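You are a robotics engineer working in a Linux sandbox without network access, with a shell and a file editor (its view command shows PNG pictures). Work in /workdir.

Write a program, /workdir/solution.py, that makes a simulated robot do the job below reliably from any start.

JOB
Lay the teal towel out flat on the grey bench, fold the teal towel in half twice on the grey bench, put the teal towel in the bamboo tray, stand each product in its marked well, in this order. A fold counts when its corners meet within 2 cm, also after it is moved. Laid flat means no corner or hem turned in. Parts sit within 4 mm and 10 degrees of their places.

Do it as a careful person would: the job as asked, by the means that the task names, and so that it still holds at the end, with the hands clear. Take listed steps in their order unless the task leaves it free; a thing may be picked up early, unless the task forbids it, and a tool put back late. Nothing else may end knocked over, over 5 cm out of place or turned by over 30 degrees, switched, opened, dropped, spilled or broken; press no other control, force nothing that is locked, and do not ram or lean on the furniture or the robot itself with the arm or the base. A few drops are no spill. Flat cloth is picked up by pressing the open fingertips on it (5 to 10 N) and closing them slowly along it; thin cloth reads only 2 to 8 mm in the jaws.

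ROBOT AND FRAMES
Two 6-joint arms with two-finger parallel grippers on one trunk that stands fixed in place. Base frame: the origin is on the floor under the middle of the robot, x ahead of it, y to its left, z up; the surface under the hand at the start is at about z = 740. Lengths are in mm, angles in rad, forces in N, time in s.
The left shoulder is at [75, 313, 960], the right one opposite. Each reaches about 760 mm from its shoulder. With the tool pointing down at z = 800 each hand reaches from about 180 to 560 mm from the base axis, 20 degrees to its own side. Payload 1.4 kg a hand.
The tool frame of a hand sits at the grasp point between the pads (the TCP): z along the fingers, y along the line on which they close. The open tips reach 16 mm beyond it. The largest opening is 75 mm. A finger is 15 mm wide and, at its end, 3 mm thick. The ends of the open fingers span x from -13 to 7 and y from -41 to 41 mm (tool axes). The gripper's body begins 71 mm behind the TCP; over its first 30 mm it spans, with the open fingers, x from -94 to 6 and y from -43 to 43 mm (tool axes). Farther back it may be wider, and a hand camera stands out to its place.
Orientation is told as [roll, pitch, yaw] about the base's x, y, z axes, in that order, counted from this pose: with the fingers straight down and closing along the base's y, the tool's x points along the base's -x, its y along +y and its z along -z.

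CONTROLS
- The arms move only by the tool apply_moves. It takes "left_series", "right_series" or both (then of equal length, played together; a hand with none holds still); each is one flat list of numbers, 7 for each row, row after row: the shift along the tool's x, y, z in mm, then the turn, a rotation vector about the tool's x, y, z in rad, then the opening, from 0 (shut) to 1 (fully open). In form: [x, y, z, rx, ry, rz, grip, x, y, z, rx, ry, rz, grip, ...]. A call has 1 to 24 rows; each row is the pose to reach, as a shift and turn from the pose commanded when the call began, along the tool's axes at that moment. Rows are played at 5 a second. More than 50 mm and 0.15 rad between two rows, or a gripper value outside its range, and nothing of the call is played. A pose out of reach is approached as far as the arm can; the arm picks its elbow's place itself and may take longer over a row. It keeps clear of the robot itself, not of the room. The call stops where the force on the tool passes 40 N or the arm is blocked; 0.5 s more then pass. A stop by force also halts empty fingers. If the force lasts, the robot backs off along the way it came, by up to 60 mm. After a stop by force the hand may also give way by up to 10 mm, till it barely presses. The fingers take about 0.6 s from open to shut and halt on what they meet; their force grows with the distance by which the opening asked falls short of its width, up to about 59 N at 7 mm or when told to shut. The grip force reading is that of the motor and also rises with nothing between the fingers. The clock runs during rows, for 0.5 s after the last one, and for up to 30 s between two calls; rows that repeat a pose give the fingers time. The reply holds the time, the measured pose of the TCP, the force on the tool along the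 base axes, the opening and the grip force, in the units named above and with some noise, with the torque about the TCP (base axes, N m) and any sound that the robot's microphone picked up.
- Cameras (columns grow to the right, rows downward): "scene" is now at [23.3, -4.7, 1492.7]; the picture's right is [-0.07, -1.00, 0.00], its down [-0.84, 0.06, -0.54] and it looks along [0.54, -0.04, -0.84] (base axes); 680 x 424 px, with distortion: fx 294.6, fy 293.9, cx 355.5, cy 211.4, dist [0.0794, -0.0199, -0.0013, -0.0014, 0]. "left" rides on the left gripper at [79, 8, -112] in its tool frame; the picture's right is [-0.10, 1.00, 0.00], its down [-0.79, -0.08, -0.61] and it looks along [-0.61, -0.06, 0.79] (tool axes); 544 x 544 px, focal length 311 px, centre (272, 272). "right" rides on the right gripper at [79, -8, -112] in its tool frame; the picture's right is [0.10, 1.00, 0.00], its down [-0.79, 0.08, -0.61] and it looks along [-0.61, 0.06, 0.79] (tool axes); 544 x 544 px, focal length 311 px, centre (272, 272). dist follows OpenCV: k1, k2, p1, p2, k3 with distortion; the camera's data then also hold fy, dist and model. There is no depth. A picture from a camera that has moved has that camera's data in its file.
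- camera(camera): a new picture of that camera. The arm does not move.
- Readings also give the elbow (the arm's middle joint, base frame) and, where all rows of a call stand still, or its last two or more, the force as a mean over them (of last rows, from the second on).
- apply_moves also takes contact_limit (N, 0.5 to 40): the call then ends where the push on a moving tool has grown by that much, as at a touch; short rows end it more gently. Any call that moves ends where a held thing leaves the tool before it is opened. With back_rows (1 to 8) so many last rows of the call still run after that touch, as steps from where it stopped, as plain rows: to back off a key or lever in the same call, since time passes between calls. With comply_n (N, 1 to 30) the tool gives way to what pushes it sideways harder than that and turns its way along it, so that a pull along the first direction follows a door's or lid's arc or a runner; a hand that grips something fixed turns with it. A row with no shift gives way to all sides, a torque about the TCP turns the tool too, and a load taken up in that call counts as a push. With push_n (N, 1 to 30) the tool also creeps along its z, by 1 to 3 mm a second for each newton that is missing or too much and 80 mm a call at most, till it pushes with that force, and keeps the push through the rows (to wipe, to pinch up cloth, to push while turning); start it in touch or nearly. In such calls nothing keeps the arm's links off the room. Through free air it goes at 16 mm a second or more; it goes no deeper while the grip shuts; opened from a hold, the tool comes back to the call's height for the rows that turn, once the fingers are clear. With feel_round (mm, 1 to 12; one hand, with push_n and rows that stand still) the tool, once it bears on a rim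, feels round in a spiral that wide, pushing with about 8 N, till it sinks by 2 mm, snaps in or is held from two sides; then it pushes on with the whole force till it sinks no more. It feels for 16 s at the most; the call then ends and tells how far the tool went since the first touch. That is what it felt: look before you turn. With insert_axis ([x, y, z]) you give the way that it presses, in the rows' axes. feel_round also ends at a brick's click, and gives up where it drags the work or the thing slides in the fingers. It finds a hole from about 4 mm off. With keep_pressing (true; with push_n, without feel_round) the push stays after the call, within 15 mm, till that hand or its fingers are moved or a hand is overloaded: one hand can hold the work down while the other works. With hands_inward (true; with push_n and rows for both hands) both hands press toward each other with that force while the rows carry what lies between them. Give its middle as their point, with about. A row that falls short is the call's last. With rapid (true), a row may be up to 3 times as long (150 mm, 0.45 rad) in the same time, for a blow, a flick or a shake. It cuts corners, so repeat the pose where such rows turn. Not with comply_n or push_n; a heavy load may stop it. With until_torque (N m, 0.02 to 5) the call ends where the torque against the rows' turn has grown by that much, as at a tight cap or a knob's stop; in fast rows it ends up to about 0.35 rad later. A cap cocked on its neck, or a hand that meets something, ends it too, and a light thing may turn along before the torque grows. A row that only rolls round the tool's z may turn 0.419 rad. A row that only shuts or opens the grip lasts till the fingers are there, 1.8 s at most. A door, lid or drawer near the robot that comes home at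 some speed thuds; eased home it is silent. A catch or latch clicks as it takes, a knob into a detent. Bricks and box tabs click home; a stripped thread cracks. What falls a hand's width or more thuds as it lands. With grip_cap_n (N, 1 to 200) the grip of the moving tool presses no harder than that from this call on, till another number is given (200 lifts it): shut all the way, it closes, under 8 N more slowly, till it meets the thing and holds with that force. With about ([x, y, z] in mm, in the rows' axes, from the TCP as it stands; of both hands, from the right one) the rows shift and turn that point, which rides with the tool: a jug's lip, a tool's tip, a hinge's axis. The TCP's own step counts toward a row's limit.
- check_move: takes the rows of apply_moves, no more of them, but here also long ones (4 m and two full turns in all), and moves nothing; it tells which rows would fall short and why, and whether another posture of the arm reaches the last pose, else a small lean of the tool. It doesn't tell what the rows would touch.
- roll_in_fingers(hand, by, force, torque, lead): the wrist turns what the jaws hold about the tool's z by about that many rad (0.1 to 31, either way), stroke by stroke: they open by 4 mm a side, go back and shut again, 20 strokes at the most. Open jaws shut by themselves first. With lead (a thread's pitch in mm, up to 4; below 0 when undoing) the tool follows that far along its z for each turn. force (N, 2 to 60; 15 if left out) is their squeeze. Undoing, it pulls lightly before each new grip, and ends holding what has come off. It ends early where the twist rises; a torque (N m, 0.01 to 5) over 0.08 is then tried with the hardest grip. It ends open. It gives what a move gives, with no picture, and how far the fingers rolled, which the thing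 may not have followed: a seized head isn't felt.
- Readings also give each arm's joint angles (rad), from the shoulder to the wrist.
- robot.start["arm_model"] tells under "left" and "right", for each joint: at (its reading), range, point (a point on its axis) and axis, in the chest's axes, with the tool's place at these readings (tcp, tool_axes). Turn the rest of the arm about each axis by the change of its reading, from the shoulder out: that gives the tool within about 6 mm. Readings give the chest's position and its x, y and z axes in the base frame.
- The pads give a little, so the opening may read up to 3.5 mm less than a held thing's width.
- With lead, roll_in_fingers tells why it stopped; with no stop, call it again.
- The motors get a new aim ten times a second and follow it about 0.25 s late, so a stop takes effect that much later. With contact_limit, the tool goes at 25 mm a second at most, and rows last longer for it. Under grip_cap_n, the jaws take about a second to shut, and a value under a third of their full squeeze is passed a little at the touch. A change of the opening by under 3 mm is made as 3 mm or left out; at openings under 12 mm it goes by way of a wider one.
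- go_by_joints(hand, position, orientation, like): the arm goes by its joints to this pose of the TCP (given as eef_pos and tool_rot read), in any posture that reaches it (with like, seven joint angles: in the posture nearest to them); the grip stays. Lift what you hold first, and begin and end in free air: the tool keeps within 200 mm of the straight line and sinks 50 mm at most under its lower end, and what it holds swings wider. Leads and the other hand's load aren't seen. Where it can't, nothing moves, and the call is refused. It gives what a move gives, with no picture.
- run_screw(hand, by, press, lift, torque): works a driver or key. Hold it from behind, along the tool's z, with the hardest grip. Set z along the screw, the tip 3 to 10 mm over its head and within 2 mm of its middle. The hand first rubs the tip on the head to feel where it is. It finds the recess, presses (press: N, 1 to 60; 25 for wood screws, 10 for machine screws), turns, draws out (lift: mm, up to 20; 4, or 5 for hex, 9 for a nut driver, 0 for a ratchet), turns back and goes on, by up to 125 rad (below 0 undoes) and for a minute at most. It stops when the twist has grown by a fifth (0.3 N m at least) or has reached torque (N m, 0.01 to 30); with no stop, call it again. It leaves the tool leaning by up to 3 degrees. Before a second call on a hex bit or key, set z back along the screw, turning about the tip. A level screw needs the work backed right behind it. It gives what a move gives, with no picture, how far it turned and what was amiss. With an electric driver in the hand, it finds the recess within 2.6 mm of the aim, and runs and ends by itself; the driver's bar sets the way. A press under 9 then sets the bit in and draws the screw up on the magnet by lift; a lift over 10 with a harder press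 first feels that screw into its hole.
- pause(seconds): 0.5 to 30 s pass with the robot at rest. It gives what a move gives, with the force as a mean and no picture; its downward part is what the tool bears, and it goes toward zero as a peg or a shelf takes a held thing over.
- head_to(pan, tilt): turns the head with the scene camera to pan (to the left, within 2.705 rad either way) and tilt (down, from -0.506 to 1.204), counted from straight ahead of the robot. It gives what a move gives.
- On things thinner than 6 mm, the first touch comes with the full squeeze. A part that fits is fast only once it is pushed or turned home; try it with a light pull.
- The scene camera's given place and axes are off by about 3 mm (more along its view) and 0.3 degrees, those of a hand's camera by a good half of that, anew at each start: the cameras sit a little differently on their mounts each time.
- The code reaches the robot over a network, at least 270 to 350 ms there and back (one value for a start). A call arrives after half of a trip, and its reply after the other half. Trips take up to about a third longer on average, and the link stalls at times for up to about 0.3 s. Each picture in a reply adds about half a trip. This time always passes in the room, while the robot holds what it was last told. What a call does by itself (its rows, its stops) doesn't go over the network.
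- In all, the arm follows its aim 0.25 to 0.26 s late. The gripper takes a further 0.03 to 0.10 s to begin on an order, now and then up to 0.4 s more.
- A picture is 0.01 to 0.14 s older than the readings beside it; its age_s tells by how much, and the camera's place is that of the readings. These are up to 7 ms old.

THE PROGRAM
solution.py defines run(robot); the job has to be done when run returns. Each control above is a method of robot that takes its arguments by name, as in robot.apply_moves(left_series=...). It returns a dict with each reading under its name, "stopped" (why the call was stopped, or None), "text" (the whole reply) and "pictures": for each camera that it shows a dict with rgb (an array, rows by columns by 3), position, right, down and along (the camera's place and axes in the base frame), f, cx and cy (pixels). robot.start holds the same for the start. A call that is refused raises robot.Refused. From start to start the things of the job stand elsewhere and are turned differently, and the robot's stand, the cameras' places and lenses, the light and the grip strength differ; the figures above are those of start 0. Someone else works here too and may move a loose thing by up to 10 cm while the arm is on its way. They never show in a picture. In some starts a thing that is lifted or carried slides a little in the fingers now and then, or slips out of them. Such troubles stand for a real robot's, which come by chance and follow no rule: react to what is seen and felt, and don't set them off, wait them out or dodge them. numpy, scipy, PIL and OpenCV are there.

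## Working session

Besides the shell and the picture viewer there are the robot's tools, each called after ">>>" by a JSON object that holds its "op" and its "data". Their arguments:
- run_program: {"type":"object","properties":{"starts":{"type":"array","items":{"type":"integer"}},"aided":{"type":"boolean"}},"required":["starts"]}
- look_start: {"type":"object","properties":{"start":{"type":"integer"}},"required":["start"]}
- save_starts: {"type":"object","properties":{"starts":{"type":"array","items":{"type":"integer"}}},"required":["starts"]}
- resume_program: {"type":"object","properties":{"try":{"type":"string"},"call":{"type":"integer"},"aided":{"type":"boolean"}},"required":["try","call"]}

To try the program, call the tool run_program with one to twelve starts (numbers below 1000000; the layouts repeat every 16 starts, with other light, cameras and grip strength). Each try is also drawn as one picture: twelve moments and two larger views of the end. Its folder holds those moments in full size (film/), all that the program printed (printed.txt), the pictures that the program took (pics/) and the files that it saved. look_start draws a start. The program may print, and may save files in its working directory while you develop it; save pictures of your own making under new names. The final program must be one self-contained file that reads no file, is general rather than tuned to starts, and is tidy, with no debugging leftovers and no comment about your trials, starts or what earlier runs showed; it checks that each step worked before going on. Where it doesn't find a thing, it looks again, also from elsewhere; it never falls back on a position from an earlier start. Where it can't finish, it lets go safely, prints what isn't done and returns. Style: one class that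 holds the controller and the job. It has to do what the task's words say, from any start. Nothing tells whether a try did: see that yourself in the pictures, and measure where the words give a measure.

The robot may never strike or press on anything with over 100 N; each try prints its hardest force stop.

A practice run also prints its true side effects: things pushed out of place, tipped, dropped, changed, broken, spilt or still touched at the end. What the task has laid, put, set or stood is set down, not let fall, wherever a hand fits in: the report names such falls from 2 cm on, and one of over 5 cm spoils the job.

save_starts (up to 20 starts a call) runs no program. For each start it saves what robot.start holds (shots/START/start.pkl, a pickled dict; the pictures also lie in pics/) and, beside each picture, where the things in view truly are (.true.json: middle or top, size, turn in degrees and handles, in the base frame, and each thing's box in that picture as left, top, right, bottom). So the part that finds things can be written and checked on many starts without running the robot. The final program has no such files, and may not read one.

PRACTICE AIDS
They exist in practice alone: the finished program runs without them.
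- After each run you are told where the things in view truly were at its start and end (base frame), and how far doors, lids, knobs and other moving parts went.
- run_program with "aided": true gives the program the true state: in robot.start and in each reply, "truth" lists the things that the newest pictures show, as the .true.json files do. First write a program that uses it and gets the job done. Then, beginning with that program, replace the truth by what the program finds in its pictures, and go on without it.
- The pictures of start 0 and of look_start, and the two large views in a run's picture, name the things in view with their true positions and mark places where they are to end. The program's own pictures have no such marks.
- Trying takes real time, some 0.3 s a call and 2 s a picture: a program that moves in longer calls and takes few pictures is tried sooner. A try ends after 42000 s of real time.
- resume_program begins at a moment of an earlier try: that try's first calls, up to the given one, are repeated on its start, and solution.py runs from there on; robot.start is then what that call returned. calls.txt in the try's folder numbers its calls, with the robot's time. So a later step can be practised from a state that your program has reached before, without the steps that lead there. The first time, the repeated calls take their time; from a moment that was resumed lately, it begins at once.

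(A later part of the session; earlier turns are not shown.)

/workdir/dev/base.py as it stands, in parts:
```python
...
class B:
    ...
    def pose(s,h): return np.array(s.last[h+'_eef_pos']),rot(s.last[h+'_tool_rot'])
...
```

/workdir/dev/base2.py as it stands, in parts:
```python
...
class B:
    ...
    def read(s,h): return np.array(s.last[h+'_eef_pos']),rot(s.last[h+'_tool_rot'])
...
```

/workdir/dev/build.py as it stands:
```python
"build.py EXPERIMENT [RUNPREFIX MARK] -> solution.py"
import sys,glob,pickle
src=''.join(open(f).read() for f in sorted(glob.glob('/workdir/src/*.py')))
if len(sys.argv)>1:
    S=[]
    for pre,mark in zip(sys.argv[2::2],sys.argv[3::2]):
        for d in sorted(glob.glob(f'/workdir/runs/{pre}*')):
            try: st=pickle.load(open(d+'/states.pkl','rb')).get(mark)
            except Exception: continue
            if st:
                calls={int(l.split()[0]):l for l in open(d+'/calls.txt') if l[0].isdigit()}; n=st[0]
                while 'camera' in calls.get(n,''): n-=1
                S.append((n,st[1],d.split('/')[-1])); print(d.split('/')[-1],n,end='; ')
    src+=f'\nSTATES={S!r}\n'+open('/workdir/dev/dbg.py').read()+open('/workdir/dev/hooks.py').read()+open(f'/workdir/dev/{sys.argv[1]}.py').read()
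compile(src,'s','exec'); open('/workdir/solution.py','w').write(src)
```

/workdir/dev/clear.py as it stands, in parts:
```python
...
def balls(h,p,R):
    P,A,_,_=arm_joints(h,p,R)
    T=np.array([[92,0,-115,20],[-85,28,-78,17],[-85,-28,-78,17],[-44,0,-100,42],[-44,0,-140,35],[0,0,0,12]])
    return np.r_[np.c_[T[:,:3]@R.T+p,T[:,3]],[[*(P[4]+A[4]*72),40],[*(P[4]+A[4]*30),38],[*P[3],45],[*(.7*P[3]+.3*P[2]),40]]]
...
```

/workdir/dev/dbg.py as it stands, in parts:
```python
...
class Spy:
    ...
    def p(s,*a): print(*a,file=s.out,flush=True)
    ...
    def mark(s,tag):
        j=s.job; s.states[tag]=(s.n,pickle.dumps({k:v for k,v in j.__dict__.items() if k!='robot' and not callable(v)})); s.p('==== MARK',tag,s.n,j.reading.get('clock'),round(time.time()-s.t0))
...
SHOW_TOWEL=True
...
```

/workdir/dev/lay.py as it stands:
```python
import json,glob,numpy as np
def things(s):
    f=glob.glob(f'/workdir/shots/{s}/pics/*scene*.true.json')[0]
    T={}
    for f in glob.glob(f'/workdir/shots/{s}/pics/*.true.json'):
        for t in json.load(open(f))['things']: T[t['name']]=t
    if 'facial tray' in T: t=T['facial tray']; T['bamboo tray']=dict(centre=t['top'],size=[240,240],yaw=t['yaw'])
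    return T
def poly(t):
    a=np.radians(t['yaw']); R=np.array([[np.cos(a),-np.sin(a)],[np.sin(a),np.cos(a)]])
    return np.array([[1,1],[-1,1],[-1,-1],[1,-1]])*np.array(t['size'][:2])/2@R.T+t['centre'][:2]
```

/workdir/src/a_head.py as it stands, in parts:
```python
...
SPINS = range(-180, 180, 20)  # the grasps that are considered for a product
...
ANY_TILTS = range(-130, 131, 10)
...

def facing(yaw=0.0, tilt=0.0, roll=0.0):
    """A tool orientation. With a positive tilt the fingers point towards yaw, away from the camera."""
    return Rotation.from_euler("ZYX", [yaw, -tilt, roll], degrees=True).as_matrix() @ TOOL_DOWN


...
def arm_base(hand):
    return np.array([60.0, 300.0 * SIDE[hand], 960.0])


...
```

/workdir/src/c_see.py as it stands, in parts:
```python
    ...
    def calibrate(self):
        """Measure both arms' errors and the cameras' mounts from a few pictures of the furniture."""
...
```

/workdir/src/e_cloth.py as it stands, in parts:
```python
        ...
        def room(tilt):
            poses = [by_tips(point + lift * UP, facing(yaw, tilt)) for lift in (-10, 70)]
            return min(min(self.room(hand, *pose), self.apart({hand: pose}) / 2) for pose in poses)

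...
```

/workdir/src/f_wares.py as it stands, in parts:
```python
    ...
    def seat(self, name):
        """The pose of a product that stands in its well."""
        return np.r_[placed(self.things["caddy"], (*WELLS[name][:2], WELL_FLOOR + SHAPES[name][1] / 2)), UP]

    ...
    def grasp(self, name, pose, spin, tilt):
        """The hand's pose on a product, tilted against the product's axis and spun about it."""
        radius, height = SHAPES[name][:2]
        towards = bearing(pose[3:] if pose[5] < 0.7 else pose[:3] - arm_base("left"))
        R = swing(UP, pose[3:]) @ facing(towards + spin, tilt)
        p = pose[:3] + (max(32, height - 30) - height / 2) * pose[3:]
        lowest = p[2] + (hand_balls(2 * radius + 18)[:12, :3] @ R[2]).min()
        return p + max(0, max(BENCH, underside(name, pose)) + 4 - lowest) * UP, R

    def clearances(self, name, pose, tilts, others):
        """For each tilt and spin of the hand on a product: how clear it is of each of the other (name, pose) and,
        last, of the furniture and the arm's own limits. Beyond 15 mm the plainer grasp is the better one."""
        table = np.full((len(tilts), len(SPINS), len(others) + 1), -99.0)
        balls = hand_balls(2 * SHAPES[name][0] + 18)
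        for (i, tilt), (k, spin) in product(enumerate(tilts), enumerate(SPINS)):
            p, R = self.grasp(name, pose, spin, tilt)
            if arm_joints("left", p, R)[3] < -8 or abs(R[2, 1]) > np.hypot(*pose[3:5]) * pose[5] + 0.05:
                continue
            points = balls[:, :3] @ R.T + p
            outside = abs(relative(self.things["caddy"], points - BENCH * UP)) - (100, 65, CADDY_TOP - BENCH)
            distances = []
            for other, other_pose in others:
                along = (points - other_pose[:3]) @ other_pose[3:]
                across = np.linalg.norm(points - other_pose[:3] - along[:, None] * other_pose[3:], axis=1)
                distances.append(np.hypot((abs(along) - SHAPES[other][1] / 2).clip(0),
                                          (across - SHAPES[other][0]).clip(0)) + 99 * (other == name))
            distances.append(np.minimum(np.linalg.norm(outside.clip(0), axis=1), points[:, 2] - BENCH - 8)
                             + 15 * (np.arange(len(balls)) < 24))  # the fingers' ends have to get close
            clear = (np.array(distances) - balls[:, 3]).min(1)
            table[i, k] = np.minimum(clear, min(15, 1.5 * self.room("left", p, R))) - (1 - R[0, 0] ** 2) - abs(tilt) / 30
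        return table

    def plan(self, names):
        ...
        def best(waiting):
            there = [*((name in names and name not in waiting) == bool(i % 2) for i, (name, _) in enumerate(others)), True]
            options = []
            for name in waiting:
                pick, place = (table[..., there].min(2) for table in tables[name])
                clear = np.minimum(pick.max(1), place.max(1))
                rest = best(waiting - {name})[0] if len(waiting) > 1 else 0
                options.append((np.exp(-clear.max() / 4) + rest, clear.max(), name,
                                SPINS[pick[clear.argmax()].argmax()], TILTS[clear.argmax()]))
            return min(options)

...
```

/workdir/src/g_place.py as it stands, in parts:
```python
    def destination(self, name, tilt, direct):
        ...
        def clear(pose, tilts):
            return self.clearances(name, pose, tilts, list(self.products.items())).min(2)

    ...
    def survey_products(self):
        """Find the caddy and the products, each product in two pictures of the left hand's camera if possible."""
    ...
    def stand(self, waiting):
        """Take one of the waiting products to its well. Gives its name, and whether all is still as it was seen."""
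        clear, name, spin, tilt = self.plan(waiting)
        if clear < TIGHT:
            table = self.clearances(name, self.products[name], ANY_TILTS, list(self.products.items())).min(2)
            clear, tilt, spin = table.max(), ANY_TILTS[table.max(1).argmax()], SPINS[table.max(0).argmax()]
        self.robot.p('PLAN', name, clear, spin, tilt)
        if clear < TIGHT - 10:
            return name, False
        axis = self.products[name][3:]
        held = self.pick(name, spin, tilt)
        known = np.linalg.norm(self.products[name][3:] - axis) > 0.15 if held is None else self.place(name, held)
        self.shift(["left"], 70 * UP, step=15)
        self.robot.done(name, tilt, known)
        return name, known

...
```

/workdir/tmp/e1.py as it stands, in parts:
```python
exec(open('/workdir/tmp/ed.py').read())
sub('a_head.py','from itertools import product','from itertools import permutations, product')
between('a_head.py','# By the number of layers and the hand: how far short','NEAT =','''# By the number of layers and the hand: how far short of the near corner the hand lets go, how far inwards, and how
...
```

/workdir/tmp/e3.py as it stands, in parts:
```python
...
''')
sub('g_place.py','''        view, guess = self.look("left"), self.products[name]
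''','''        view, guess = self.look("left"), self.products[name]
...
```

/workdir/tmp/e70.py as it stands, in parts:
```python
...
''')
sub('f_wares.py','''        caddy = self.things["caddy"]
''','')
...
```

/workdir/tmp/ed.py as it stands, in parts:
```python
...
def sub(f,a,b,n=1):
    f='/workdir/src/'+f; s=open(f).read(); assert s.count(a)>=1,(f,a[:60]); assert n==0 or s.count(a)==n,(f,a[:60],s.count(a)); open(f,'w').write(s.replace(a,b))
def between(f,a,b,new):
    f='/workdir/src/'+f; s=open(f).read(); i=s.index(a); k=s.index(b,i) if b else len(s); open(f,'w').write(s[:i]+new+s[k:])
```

```bash
cd /workdir; cat dev/pplan.py; cat dev/off.py; cat dev/pfind.py; cat tmp/ed.py; ls shots | tr '\n' ' '
```

```text
exec(open('/workdir/dev/off.py').read()); exec(open('/workdir/dev/lay.py').read())
for s in range(16):
    st=pickle.load(open(f'/workdir/shots/{s}/start.pkl','rb')); j=Job(Fake(st)); T=things(s); c=T['facial caddy']; j.things['caddy']=np.array([*c['centre'][:2],c['yaw']])
    j.errors['left'][:]=np.r_[0,.04,-.04,.06,np.zeros(6)]*(1 if s%2 else -1)*float(sys.argv[1])
    for n in SHAPES:
        t=next(t for k,t in T.items() if 'small '+n in k); a=np.radians(t['tilt']); j.products[n]=np.r_[t['centre'],np.sin(a)*heading(92)+np.cos(a)*UP]
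    todo=list(SHAPES); o=[]; t0=time.time()
    while todo:
        c,n,spin,tilt=j.plan(todo); todo.remove(n); j.products[n]=j.seat(n); o.append(f"{n[:4]} R{np.hypot(*(j.seat(n)[:2]-arm_base('left')[:2])):.0f} t{tilt} s{spin} c{c:.0f}")
    print(s,' | '.join(o),round(time.time()-t0))
"offline access to logged pictures"
import pickle,sys,glob,time,os
import numpy as np
np.set_printoptions(suppress=True,linewidth=200,precision=2)
exec(''.join(open(f).read() for f in sorted(glob.glob('/workdir/src/*.py'))))
class Fake:
    def __init__(s,st): s.start=st
    def camera(s,camera): return s.nxt
def views_of(run,job=None):
    st,log=pickle.load(open(f'/workdir/runs/{run}/log.pkl','rb')); f=Fake(st); j=job or Job(f if 'left_eef_pos' in st else Fake(next(q[2] for q in log if 'left_eef_pos' in q[2]))); j.robot=f; V=[]; T={}
    for i,(n,k,r,*_) in enumerate(log):
        if 'left_eef_pos' in r: j.reading=r
        if n=='camera':
            f.nxt=r; v=j.look(k['camera']); v['n']=i+1; v['truth']={t['name']:t for t in r.get('truth',[])}; V.append(v); T.update(v['truth'])
    return j,V,T
def show(v,k=1):
    im=(v['rgb'][...,::-1]*190).clip(0,255).astype('u1')
    return cv2.resize(im,None,fx=k,fy=k,interpolation=cv2.INTER_CUBIC) if k!=1 else im.copy()
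def sheet(ims,W=4,f='/workdir/tmp/a.png',S=None):
    if S: ims=[cv2.resize(i,(S,S*i.shape[0]//i.shape[1]),interpolation=cv2.INTER_AREA) for i in ims]
    h=max(i.shape[0] for i in ims); w=max(i.shape[1] for i in ims)
    ims=[cv2.copyMakeBorder(i,0,h-i.shape[0],0,w-i.shape[1],0) for i in ims]
    while len(ims)%W: ims.append(ims[0]*0)
    cv2.imwrite(f,np.vstack([np.hstack(ims[i:i+W]) for i in range(0,len(ims),W)]))
exec(open('/workdir/dev/grid.py').read().split("if __name__")[0])
def truth_of(V):
    T={}; [T.update(v['truth']) for v in V]
    return {n:next(t for k,t in T.items() if 'small '+n in k) for n in SHAPES},T
def draw(im,v,name,pose,col=(0,0,255)):
    pts,d,faces,ins=product_model(name); a=unit(pose[3:]); tw=unit(v['eye']-pose[:3]); ac=unit(np.cross(tw,a)); F=np.array([ac,np.cross(a,ac),a])
    for q in project(v,pose[:3]+pts[faces*(tw@a)>=0]@F): cv2.circle(im,tuple((q*16).astype(int)),14,col,-1,cv2.LINE_AA,4)
if __name__=='__main__':
  ims=[]
  for d in sorted(glob.glob('/workdir/runs/056*')):
    j,V=views(d); P,T=truth_of(V); W=[V[7]]+[V[8+int(i)] for i in sys.argv[1].split(',') if i]; pics=[show(v) for v in W]
    off=j.things['caddy'][:2]-T['facial caddy']['centre'][:2]
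    for n in SHAPES:
        t0=time.time(); p,sc=j.find_product(W,n); print(d[-2:],n,(p[:3]-P[n]['centre']-np.r_[off,0]).round(1),round(np.degrees(np.arccos(p[5]))),P[n]['tilt'],sc,round(time.time()-t0,1))
        for im,v in zip(pics,W): draw(im,v,n,p)
    ims+=[im[:300] for im in pics[1:]]
  if ims: sheet(ims,len(W)-1)
import re
def sub(f,a,b,n=1):
    f='/workdir/src/'+f; s=open(f).read(); assert s.count(a)>=1,(f,a[:60]); assert n==0 or s.count(a)==n,(f,a[:60],s.count(a)); open(f,'w').write(s.replace(a,b))
def between(f,a,b,new):
    f='/workdir/src/'+f; s=open(f).read(); i=s.index(a); k=s.index(b,i) if b else len(s); open(f,'w').write(s[:i]+new+s[k:])
0 1 10 11 12 13 14 15 2 3 4 5 6 7 8 9 
```

View /workdir/runs/082_start194/film.png

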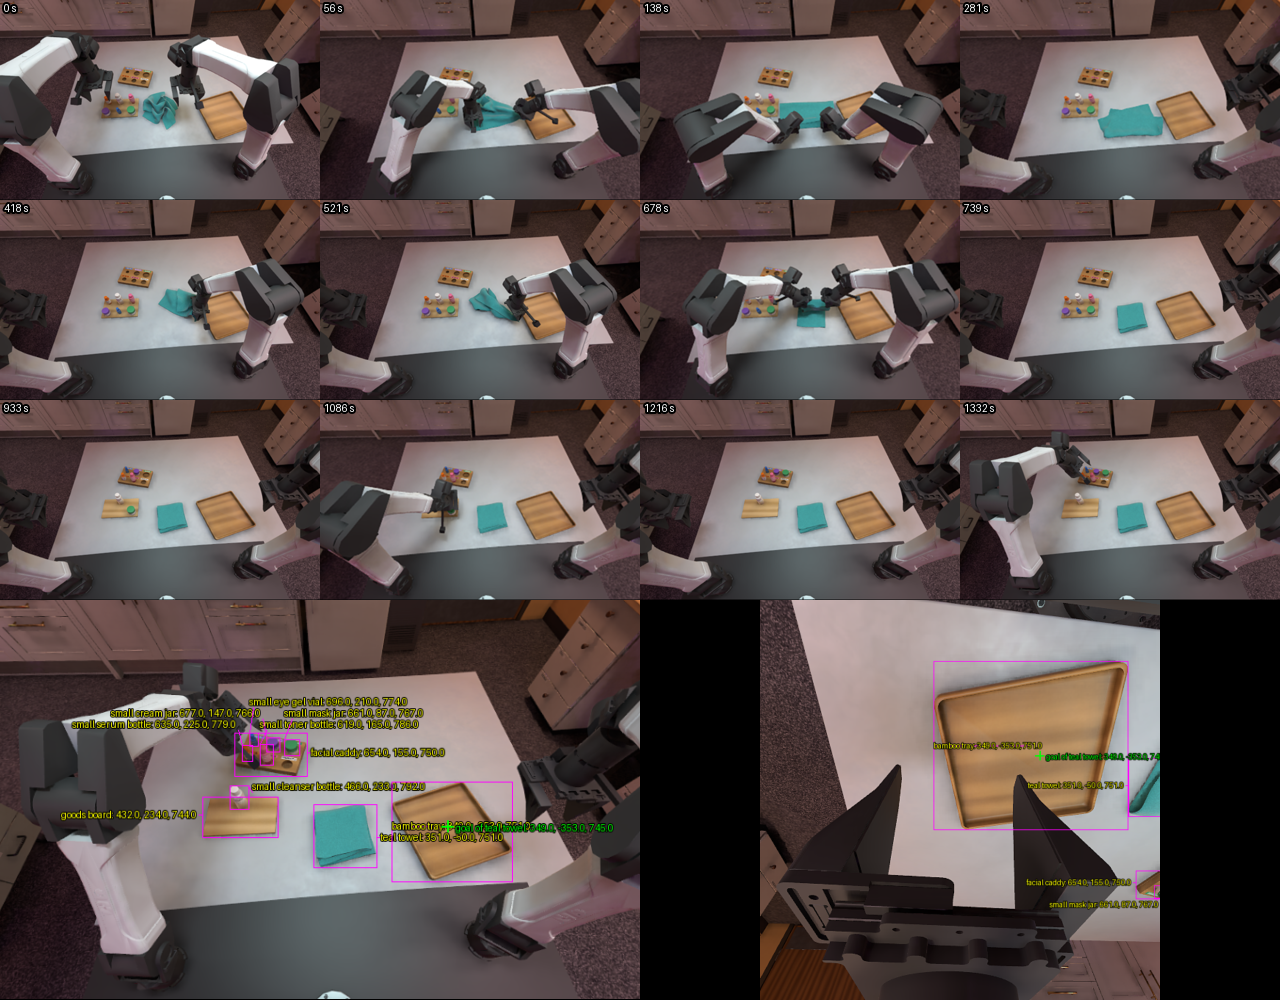

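```bash
cd /workdir; cp -r src src_bak_84; python3 dev/pplan.py 0 > tmp/plan_old.txt; cat > tmp/e.py <<'EOF'
exec(open('/workdir/tmp/ed.py').read())
sub('a_head.py','''def facing(yaw''','''def soft_min(clearances):
    """The least along the last axis, and somewhat less where others come close to it."""
    return -4 * np.log(np.exp(-clearances / 4).sum(-1))


def facing(yaw''')
sub('f_wares.py','''        last, of the furniture and the arm's own limits. Beyond 15 mm the plainer grasp is the better one."""
        table = np.full((len(tilts), len(SPINS), len(others) + 1), -99.0)''','''        last, of the furniture and of the arm's own limits. Beyond 15 mm the plainer grasp is the better one."""
        table = np.full((len(tilts), len(SPINS), len(others) + 2), -99.0)''')
sub('f_wares.py','''            clear = (np.array(distances) - balls[:, 3]).min(1)
            table[i, k] = np.minimum(clear, min(15, 1.5 * self.room("left", p, R))) - (1 - R[0, 0] ** 2) - abs(tilt) / 30
''','''            clear = np.r_[(np.array(distances) - balls[:, 3]).min(1), min(15, 1.5 * self.room("left", p, R))]
            table[i, k] = clear - (1 - R[0, 0] ** 2) - abs(tilt) / 30
''')
sub('f_wares.py','''            there = [*((name in names and name not in waiting) == bool(i % 2) for i, (name, _) in enumerate(others)), True]
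''','''            there = [(name in names and name not in waiting) == bool(i % 2) for i, (name, _) in enumerate(others)]
''')
sub('f_wares.py','(table[..., there].min(2) for table','(soft_min(table[..., there + [True, True]]) for table')
sub('f_wares.py','return self.clearances(name, pose, tilts, list(self.products.items())).min(2)','return soft_min(self.clearances(name, pose, tilts, list(self.products.items())))')
sub('g_place.py','table = self.clearances(name, self.products[name], ANY_TILTS, list(self.products.items())).min(2)','table = soft_min(self.clearances(name, self.products[name], ANY_TILTS, list(self.products.items())))')
EOF
python3 tmp/e.py; python3 dev/pplan.py 0 > tmp/plan_new.txt; paste -d'\n' tmp/plan_old.txt tmp/plan_new.txt
```

```text
0 crea R621 t40 s0 c13 | mask R581 t35 s20 c13 | eye  R666 t50 s0 c4 | clea R532 t20 s0 c14 | seru R624 t45 s0 c13 | tone R577 t35 s20 c13 6
0 eye  R666 t50 s0 c3 | crea R621 t45 s0 c11 | seru R624 t45 s-80 c12 | mask R581 t40 s20 c11 | clea R532 t20 s80 c13 | tone R577 t35 s20 c10 6
1 mask R627 t45 s20 c13 | crea R600 t45 s0 c13 | clea R572 t30 s0 c14 | eye  R579 t30 s0 c14 | seru R520 t20 s0 c14 | tone R543 t35 s20 c13 7
1 mask R627 t45 s40 c11 | crea R600 t45 s-20 c10 | eye  R579 t45 s0 c11 | clea R572 t35 s-80 c13 | seru R520 t20 s0 c13 | tone R543 t35 s20 c10 7
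2 mask R637 t45 s20 c13 | crea R635 t50 s0 c5 | eye  R640 t45 s20 c13 | seru R578 t30 s-80 c13 | tone R573 t30 s80 c13 | clea R575 t50 s0 c13 6
2 crea R635 t45 s-20 c11 | eye  R640 t45 s0 c9 | mask R637 t45 s20 c4 | seru R578 t40 s-80 c12 | tone R573 t30 s100 c12 | clea R575 t50 s0 c10 6
3 mask R614 t40 s20 c13 | clea R668 t55 s0 c12 | crea R585 t40 s0 c13 | tone R642 t50 s20 c12 | seru R621 t50 s0 c13 | eye  R561 t30 s0 c14 6
3 mask R614 t45 s40 c11 | crea R585 t45 s-20 c10 | clea R668 t55 s-80 c12 | tone R642 t50 s0 c9 | seru R621 t50 s-20 c11 | eye  R561 t45 s0 c10 6
4 mask R663 t45 s20 c1 | clea R664 t55 s0 c12 | crea R599 t35 s0 c13 | seru R537 t20 s0 c14 | tone R600 t40 s20 c13 | eye  R535 t20 s20 c14 7
4 mask R663 t45 s40 c1 | clea R664 t55 s-80 c8 | crea R599 t45 s-20 c11 | eye  R535 t20 s20 c12 | seru R537 t30 s0 c12 | tone R600 t35 s20 c10 7
5 clea R672 t55 s0 c12 | mask R694 t50 s20 c-7 | seru R552 t30 s0 c14 | crea R636 t45 s0 c13 | tone R611 t40 s20 c13 | eye  R578 t35 s20 c13 6
5 mask R694 t50 s60 c-8 | crea R636 t45 s-20 c10 | clea R672 t60 s-80 c7 | eye  R578 t40 s20 c11 | seru R552 t40 s0 c12 | tone R611 t40 s20 c10 6
6 mask R682 t50 s20 c-0 | clea R671 t55 s0 c10 | eye  R557 t30 s0 c14 | crea R619 t40 s0 c13 | tone R608 t40 s20 c13 | seru R545 t30 s0 c14 7
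6 mask R682 t50 s40 c-3 | clea R671 t55 s-80 c7 | crea R619 t45 s-40 c11 | eye  R557 t30 s20 c11 | seru R545 t35 s0 c12 | tone R608 t40 s20 c11 6
7 mask R639 t45 s40 c13 | clea R688 t60 s0 c7 | crea R601 t45 s0 c13 | tone R653 t55 s20 c11 | seru R622 t45 s0 c13 | eye  R567 t30 s20 c14 6
7 mask R639 t45 s40 c11 | clea R688 t60 s0 c6 | crea R601 t45 s-60 c11 | tone R653 t50 s40 c9 | seru R622 t45 s0 c10 | eye  R567 t40 s20 c10 6
8 mask R668 t50 s20 c3 | crea R606 t40 s0 c13 | clea R684 t55 s0 c7 | seru R564 t30 s0 c14 | tone R624 t45 s20 c13 | eye  R544 t30 s0 c14 6
8 mask R668 t50 s40 c2 | crea R606 t40 s-20 c11 | clea R684 t55 s-80 c5 | tone R624 t45 s20 c10 | eye  R544 t35 s0 c11 | seru R564 t35 s0 c12 6
9 eye  R677 t50 s20 c0 | seru R665 t50 s-20 c4 | crea R615 t40 s0 c13 | mask R553 t30 s20 c14 | clea R539 t30 s0 c14 | tone R602 t35 s20 c13 7
9 eye  R677 t50 s20 c-2 | seru R665 t50 s-80 c4 | crea R615 t40 s0 c11 | mask R553 t30 s40 c11 | tone R602 t45 s80 c11 | clea R539 t35 s20 c11 7
10 seru R695 t55 s0 c-2 | eye  R644 t50 s20 c12 | tone R663 t55 s40 c12 | crea R609 t40 s0 c13 | mask R579 t35 s20 c13 | clea R635 t50 s0 c13 6
10 seru R695 t55 s0 c-2 | eye  R644 t45 s20 c10 | crea R609 t45 s0 c11 | mask R579 t45 s20 c11 | tone R663 t55 s80 c10 | clea R635 t50 s0 c11 6
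11 eye  R665 t50 s20 c2 | seru R644 t55 s0 c-2 | crea R606 t40 s0 c13 | mask R549 t30 s20 c14 | clea R523 t20 s60 c14 | tone R583 t35 s20 c13 6
11 eye  R665 t50 s20 c0 | crea R606 t45 s0 c11 | mask R549 t30 s40 c12 | clea R523 t30 s-80 c13 | seru R644 t55 s0 c-2 | tone R583 t35 s20 c10 6
12 crea R611 t40 s0 c13 | mask R667 t50 s20 c3 | clea R641 t60 s0 c12 | seru R525 t20 s0 c14 | tone R582 t35 s20 c13 | eye  R557 t30 s20 c14 7
12 mask R667 t50 s40 c2 | crea R611 t40 s-20 c11 | clea R641 t50 s-80 c9 | eye  R557 t30 s20 c11 | seru R525 t20 s0 c12 | tone R582 t35 s20 c11 7
13 eye  R652 t50 s-20 c12 | crea R632 t45 s-20 c13 | mask R619 t50 s0 c12 | seru R594 t40 s-80 c13 | tone R572 t30 s80 c13 | clea R557 t55 s0 c12 6
13 eye  R652 t50 s-20 c10 | crea R632 t45 s60 c10 | mask R619 t50 s0 c8 | seru R594 t45 s-80 c12 | tone R572 t30 s80 c11 | clea R557 t55 s0 c9 6
14 seru R562 t30 s-100 c13 | mask R641 t45 s20 c13 | crea R629 t40 s0 c6 | eye  R624 t40 s0 c13 | tone R568 t30 s-100 c13 | clea R581 t55 s0 c12 6
14 mask R641 t45 s40 c11 | crea R629 t45 s-20 c5 | clea R581 t35 s-80 c12 | eye  R624 t45 s0 c10 | tone R568 t50 s20 c9 | seru R562 t45 s0 c11 6
15 crea R656 t50 s0 c12 | mask R652 t50 s20 c6 | eye  R666 t50 s0 c9 | seru R605 t50 s-20 c13 | tone R594 t35 s80 c13 | clea R590 t45 s0 c13 6
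15 eye  R666 t50 s0 c7 | crea R656 t50 s0 c8 | mask R652 t50 s20 c5 | seru R605 t45 s-80 c12 | tone R594 t35 s80 c12 | clea R590 t35 s0 c9 6Traceback (most recent call last):
  File "/workdir/tmp/e.py", line 20, in <module>
    sub('f_wares.py','return self.clearances(name, pose, tilts, list(self.products.items())).min(2)','return soft_min(self.clearances(name, pose, tilts, list(self.products.items())))')
    ~~~^^^^^^^^^^^^^^^^^^^^^^^^^^^^^^^^^^^^^^^^^^^^^^^^^^^^^^^^^^^^^^^^^^^^^^^^^^^^^^^^^^^^^^^^^^^^^^^^^^^^^^^^^^^^^^^^^^^^^^^^^^^^^^^^^^^^^^^^^^^^^^^^^^^^^^^^^^^^^^^^^^^^^^^^^^^^^^^^^
  File "<string>", line 3, in sub
AssertionError: ('/workdir/src/f_wares.py', 'return self.clearances(name, pose, tilts, list(self.products')
```

```bash
cd /workdir; cat > tmp/e.py <<'EOF'
exec(open('/workdir/tmp/ed.py').read())
between('a_head.py','def soft_min','def facing(yaw','''def overall(clearances):
    """The least clearance along the last axis; where several are tight, their shortfalls add up."""
    return np.maximum(clearances.min(-1), 4) - (4 - clearances).clip(0).sum(-1)


''')
sub('f_wares.py','soft_min(','overall(')
sub('f_wares.py','return self.clearances(name, pose, tilts, list(self.products.items())).min(2)' if 0 else 'self.clearances(name, pose, tilts, list(self.products.items())).min(2)','overall(self.clearances(name, pose, tilts, list(self.products.items())))')
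sub('g_place.py','table = self.clearances(name, self.products[name], ANY_TILTS, list(self.products.items())).min(2)','table = overall(self.clearances(name, self.products[name], ANY_TILTS, list(self.products.items())))')
EOF
grep -n "self.clearances" src/*; python3 tmp/e.py
```

```text
src/f_wares.py:48:        tables = {name: [self.clearances(name, pose, TILTS, others) for pose in (self.products[name], self.seat(name))]
src/g_place.py:6:            return self.clearances(name, pose, tilts, list(self.products.items())).min(2)
src/g_place.py:200:            table = self.clearances(name, self.products[name], ANY_TILTS, list(self.products.items())).min(2)Traceback (most recent call last):
  File "/workdir/tmp/e.py", line 9, in <module>
    sub('f_wares.py','return self.clearances(name, pose, tilts, list(self.products.items())).min(2)' if 0 else 'self.clearances(name, pose, tilts, list(self.products.items())).min(2)','overall(self.clearances(name, pose, tilts, list(self.products.items())))')
    ~~~^^^^^^^^^^^^^^^^^^^^^^^^^^^^^^^^^^^^^^^^^^^^^^^^^^^^^^^^^^^^^^^^^^^^^^^^^^^^^^^^^^^^^^^^^^^^^^^^^^^^^^^^^^^^^^^^^^^^^^^^^^^^^^^^^^^^^^^^^^^^^^^^^^^^^^^^^^^^^^^^^^^^^^^^^^^^^^^^^^^^^^^^^^^^^^^^^^^^^^^^^^^^^^^^^^^^^^^^^^^^^^^^^^^^^^^^^^^^^^^^^^^^^^^^^^^^
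  File "<string>", line 3, in sub
AssertionError: ('/workdir/src/f_wares.py', 'self.clearances(name, pose, tilts, list(self.products.items(')
```

```bash
cd /workdir; cat > tmp/e.py <<'EOF'
exec(open('/workdir/tmp/ed.py').read())
sub('g_place.py','self.clearances(name, pose, tilts, list(self.products.items())).min(2)','overall(self.clearances(name, pose, tilts, list(self.products.items())))')
sub('g_place.py','table = self.clearances(name, self.products[name], ANY_TILTS, list(self.products.items())).min(2)','table = overall(self.clearances(name, self.products[name], ANY_TILTS, list(self.products.items())))')
EOF
python3 tmp/e.py 2>&1 | tail -1;  python3 dev/pplan.py 0 > tmp/plan_new.txt; diff <(sed 's/ [0-9]*$//' tmp/plan_old.txt) <(sed 's/ [0-9]*$//' tmp/plan_new.txt); cat > dev/x30.py <<'EOF'
def main(j,s):
    global SHOW_TOWEL; SHOW_TOWEL=False
    def found(name,pose,scores):
        t=next(t for k,t in s.truth.items() if 'small '+name in k); e=np.linalg.norm(pose[:3]-t['centre'])
        s.p('FOUND',name,pose[:3]-t['centre'],round(np.degrees(np.arccos(pose[5]))),t['tilt'],scores.round(2).tolist())
        print(name[:2],'%.0f/%.1f'%(e,scores.sum()),end=' ')
    s.__dict__.update(found=found)
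    j.calibrate(); s.mark('cal'); j.survey_products()
EOF
python3 dev/build.py x30; df -h /workdir | tail -1; du -sh runs
```

```text
6,7c6,7
< 5 clea R672 t55 s0 c12 | mask R694 t50 s20 c-7 | seru R552 t30 s0 c14 | crea R636 t45 s0 c13 | tone R611 t40 s20 c13 | eye  R578 t35 s20 c13
< 6 mask R682 t50 s20 c-0 | clea R671 t55 s0 c10 | eye  R557 t30 s0 c14 | crea R619 t40 s0 c13 | tone R608 t40 s20 c13 | seru R545 t30 s0 c14
---
> 5 crea R636 t45 s0 c13 | mask R694 t50 s20 c-11 | clea R672 t60 s0 c10 | seru R552 t30 s0 c14 | tone R611 t40 s20 c13 | eye  R578 t35 s20 c13
> 6 mask R682 t50 s20 c-4 | clea R671 t55 s0 c10 | eye  R557 t30 s0 c14 | crea R619 t40 s0 c13 | tone R608 t40 s20 c13 | seru R545 t30 s0 c14
10c10
< 9 eye  R677 t50 s20 c0 | seru R665 t50 s-20 c4 | crea R615 t40 s0 c13 | mask R553 t30 s20 c14 | clea R539 t30 s0 c14 | tone R602 t35 s20 c13
---
> 9 eye  R677 t50 s20 c-1 | seru R665 t50 s-20 c4 | crea R615 t40 s0 c13 | mask R553 t30 s20 c14 | clea R539 t30 s0 c14 | tone R602 t35 s20 c13
/dev/vda        252G  5.2G   76G   7% /
3.6G	runs
```

```bash
cd /workdir; cat > tmp/e.py <<'EOF'
exec(open('/workdir/tmp/ed.py').read())
sub('f_wares.py','''tilted against the product's axis and spun about it."""''','''tilted against the product's axis and spun about it. A product whose well
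        is hard to reach is held nearer to the fingertips."""''')
sub('f_wares.py','''        p = pose[:3] + (max(32, height - 30) - height / 2) * pose[3:]
''','''        reach = np.linalg.norm((self.seat(name)[:3] - arm_base("left"))[:2])
        p = pose[:3] + (max(32, height - 30) - height / 2) * pose[3:] - np.clip((reach - 650) / 5, 0, 7) * R[:, 2]
''')
EOF
python3 tmp/e.py 2>&1 | tail -1;  (python3 dev/pplan.py 1 > tmp/plan_new.txt & python3 dev/pplan.py -1 > tmp/plan_new2.txt; wait); grep -E "c-|c[0-3] " tmp/plan_new.txt tmp/plan_new2.txt -h; python3 dev/build.py x30
```

```text
4 mask R663 t50 s20 c2 | clea R664 t55 s0 c12 | crea R599 t35 s0 c13 | seru R537 t20 s0 c14 | tone R600 t40 s20 c13 | eye  R535 t20 s20 c14 7
5 mask R694 t50 s20 c-3 | clea R672 t55 s0 c12 | eye  R578 t30 s20 c14 | crea R636 t45 s0 c13 | seru R552 t30 s0 c14 | tone R611 t40 s20 c13 6
6 mask R682 t50 s20 c1 | clea R671 t60 s0 c11 | eye  R557 t30 s0 c14 | crea R619 t40 s0 c13 | tone R608 t40 s20 c13 | seru R545 t30 s0 c14 7
8 mask R668 t50 s20 c3 | clea R684 t55 s0 c8 | crea R606 t40 s0 c13 | seru R564 t30 s0 c14 | tone R624 t45 s20 c13 | eye  R544 t30 s0 c14 7
10 seru R695 t55 s0 c-2 | eye  R644 t50 s20 c12 | tone R663 t55 s40 c12 | crea R609 t40 s0 c13 | mask R579 t40 s20 c13 | clea R635 t50 s0 c13 6
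11 eye  R665 t50 s20 c5 | seru R644 t55 s0 c-2 | crea R606 t40 s0 c13 | mask R549 t30 s20 c14 | clea R523 t20 s60 c14 | tone R583 t35 s20 c13 7
12 mask R667 t50 s20 c3 | clea R641 t60 s0 c12 | crea R611 t40 s0 c13 | seru R525 t20 s0 c14 | tone R582 t35 s20 c13 | eye  R557 t30 s20 c14 7
4 mask R663 t45 s20 c3 | clea R664 t55 s0 c12 | crea R599 t35 s0 c13 | seru R537 t20 s0 c14 | tone R600 t40 s20 c13 | eye  R535 t20 s20 c14 7
5 mask R694 t50 s20 c-5 | clea R672 t60 s0 c12 | seru R552 t30 s0 c14 | crea R636 t45 s0 c13 | tone R611 t40 s20 c13 | eye  R578 t35 s20 c13 6
9 eye  R677 t50 s20 c3 | seru R665 t50 s0 c6 | crea R615 t45 s0 c13 | mask R553 t30 s20 c14 | tone R602 t40 s80 c13 | clea R539 t30 s20 c14 7
10 tone R663 t50 s40 c13 | eye  R644 t45 s20 c13 | crea R609 t40 s0 c13 | seru R695 t55 s0 c-2 | mask R579 t35 s20 c13 | clea R635 t45 s0 c13 5
11 eye  R665 t50 s20 c4 | seru R644 t55 s0 c-2 | crea R606 t40 s0 c13 | mask R549 t30 s20 c14 | clea R523 t20 s60 c14 | tone R583 t35 s20 c13 7
```

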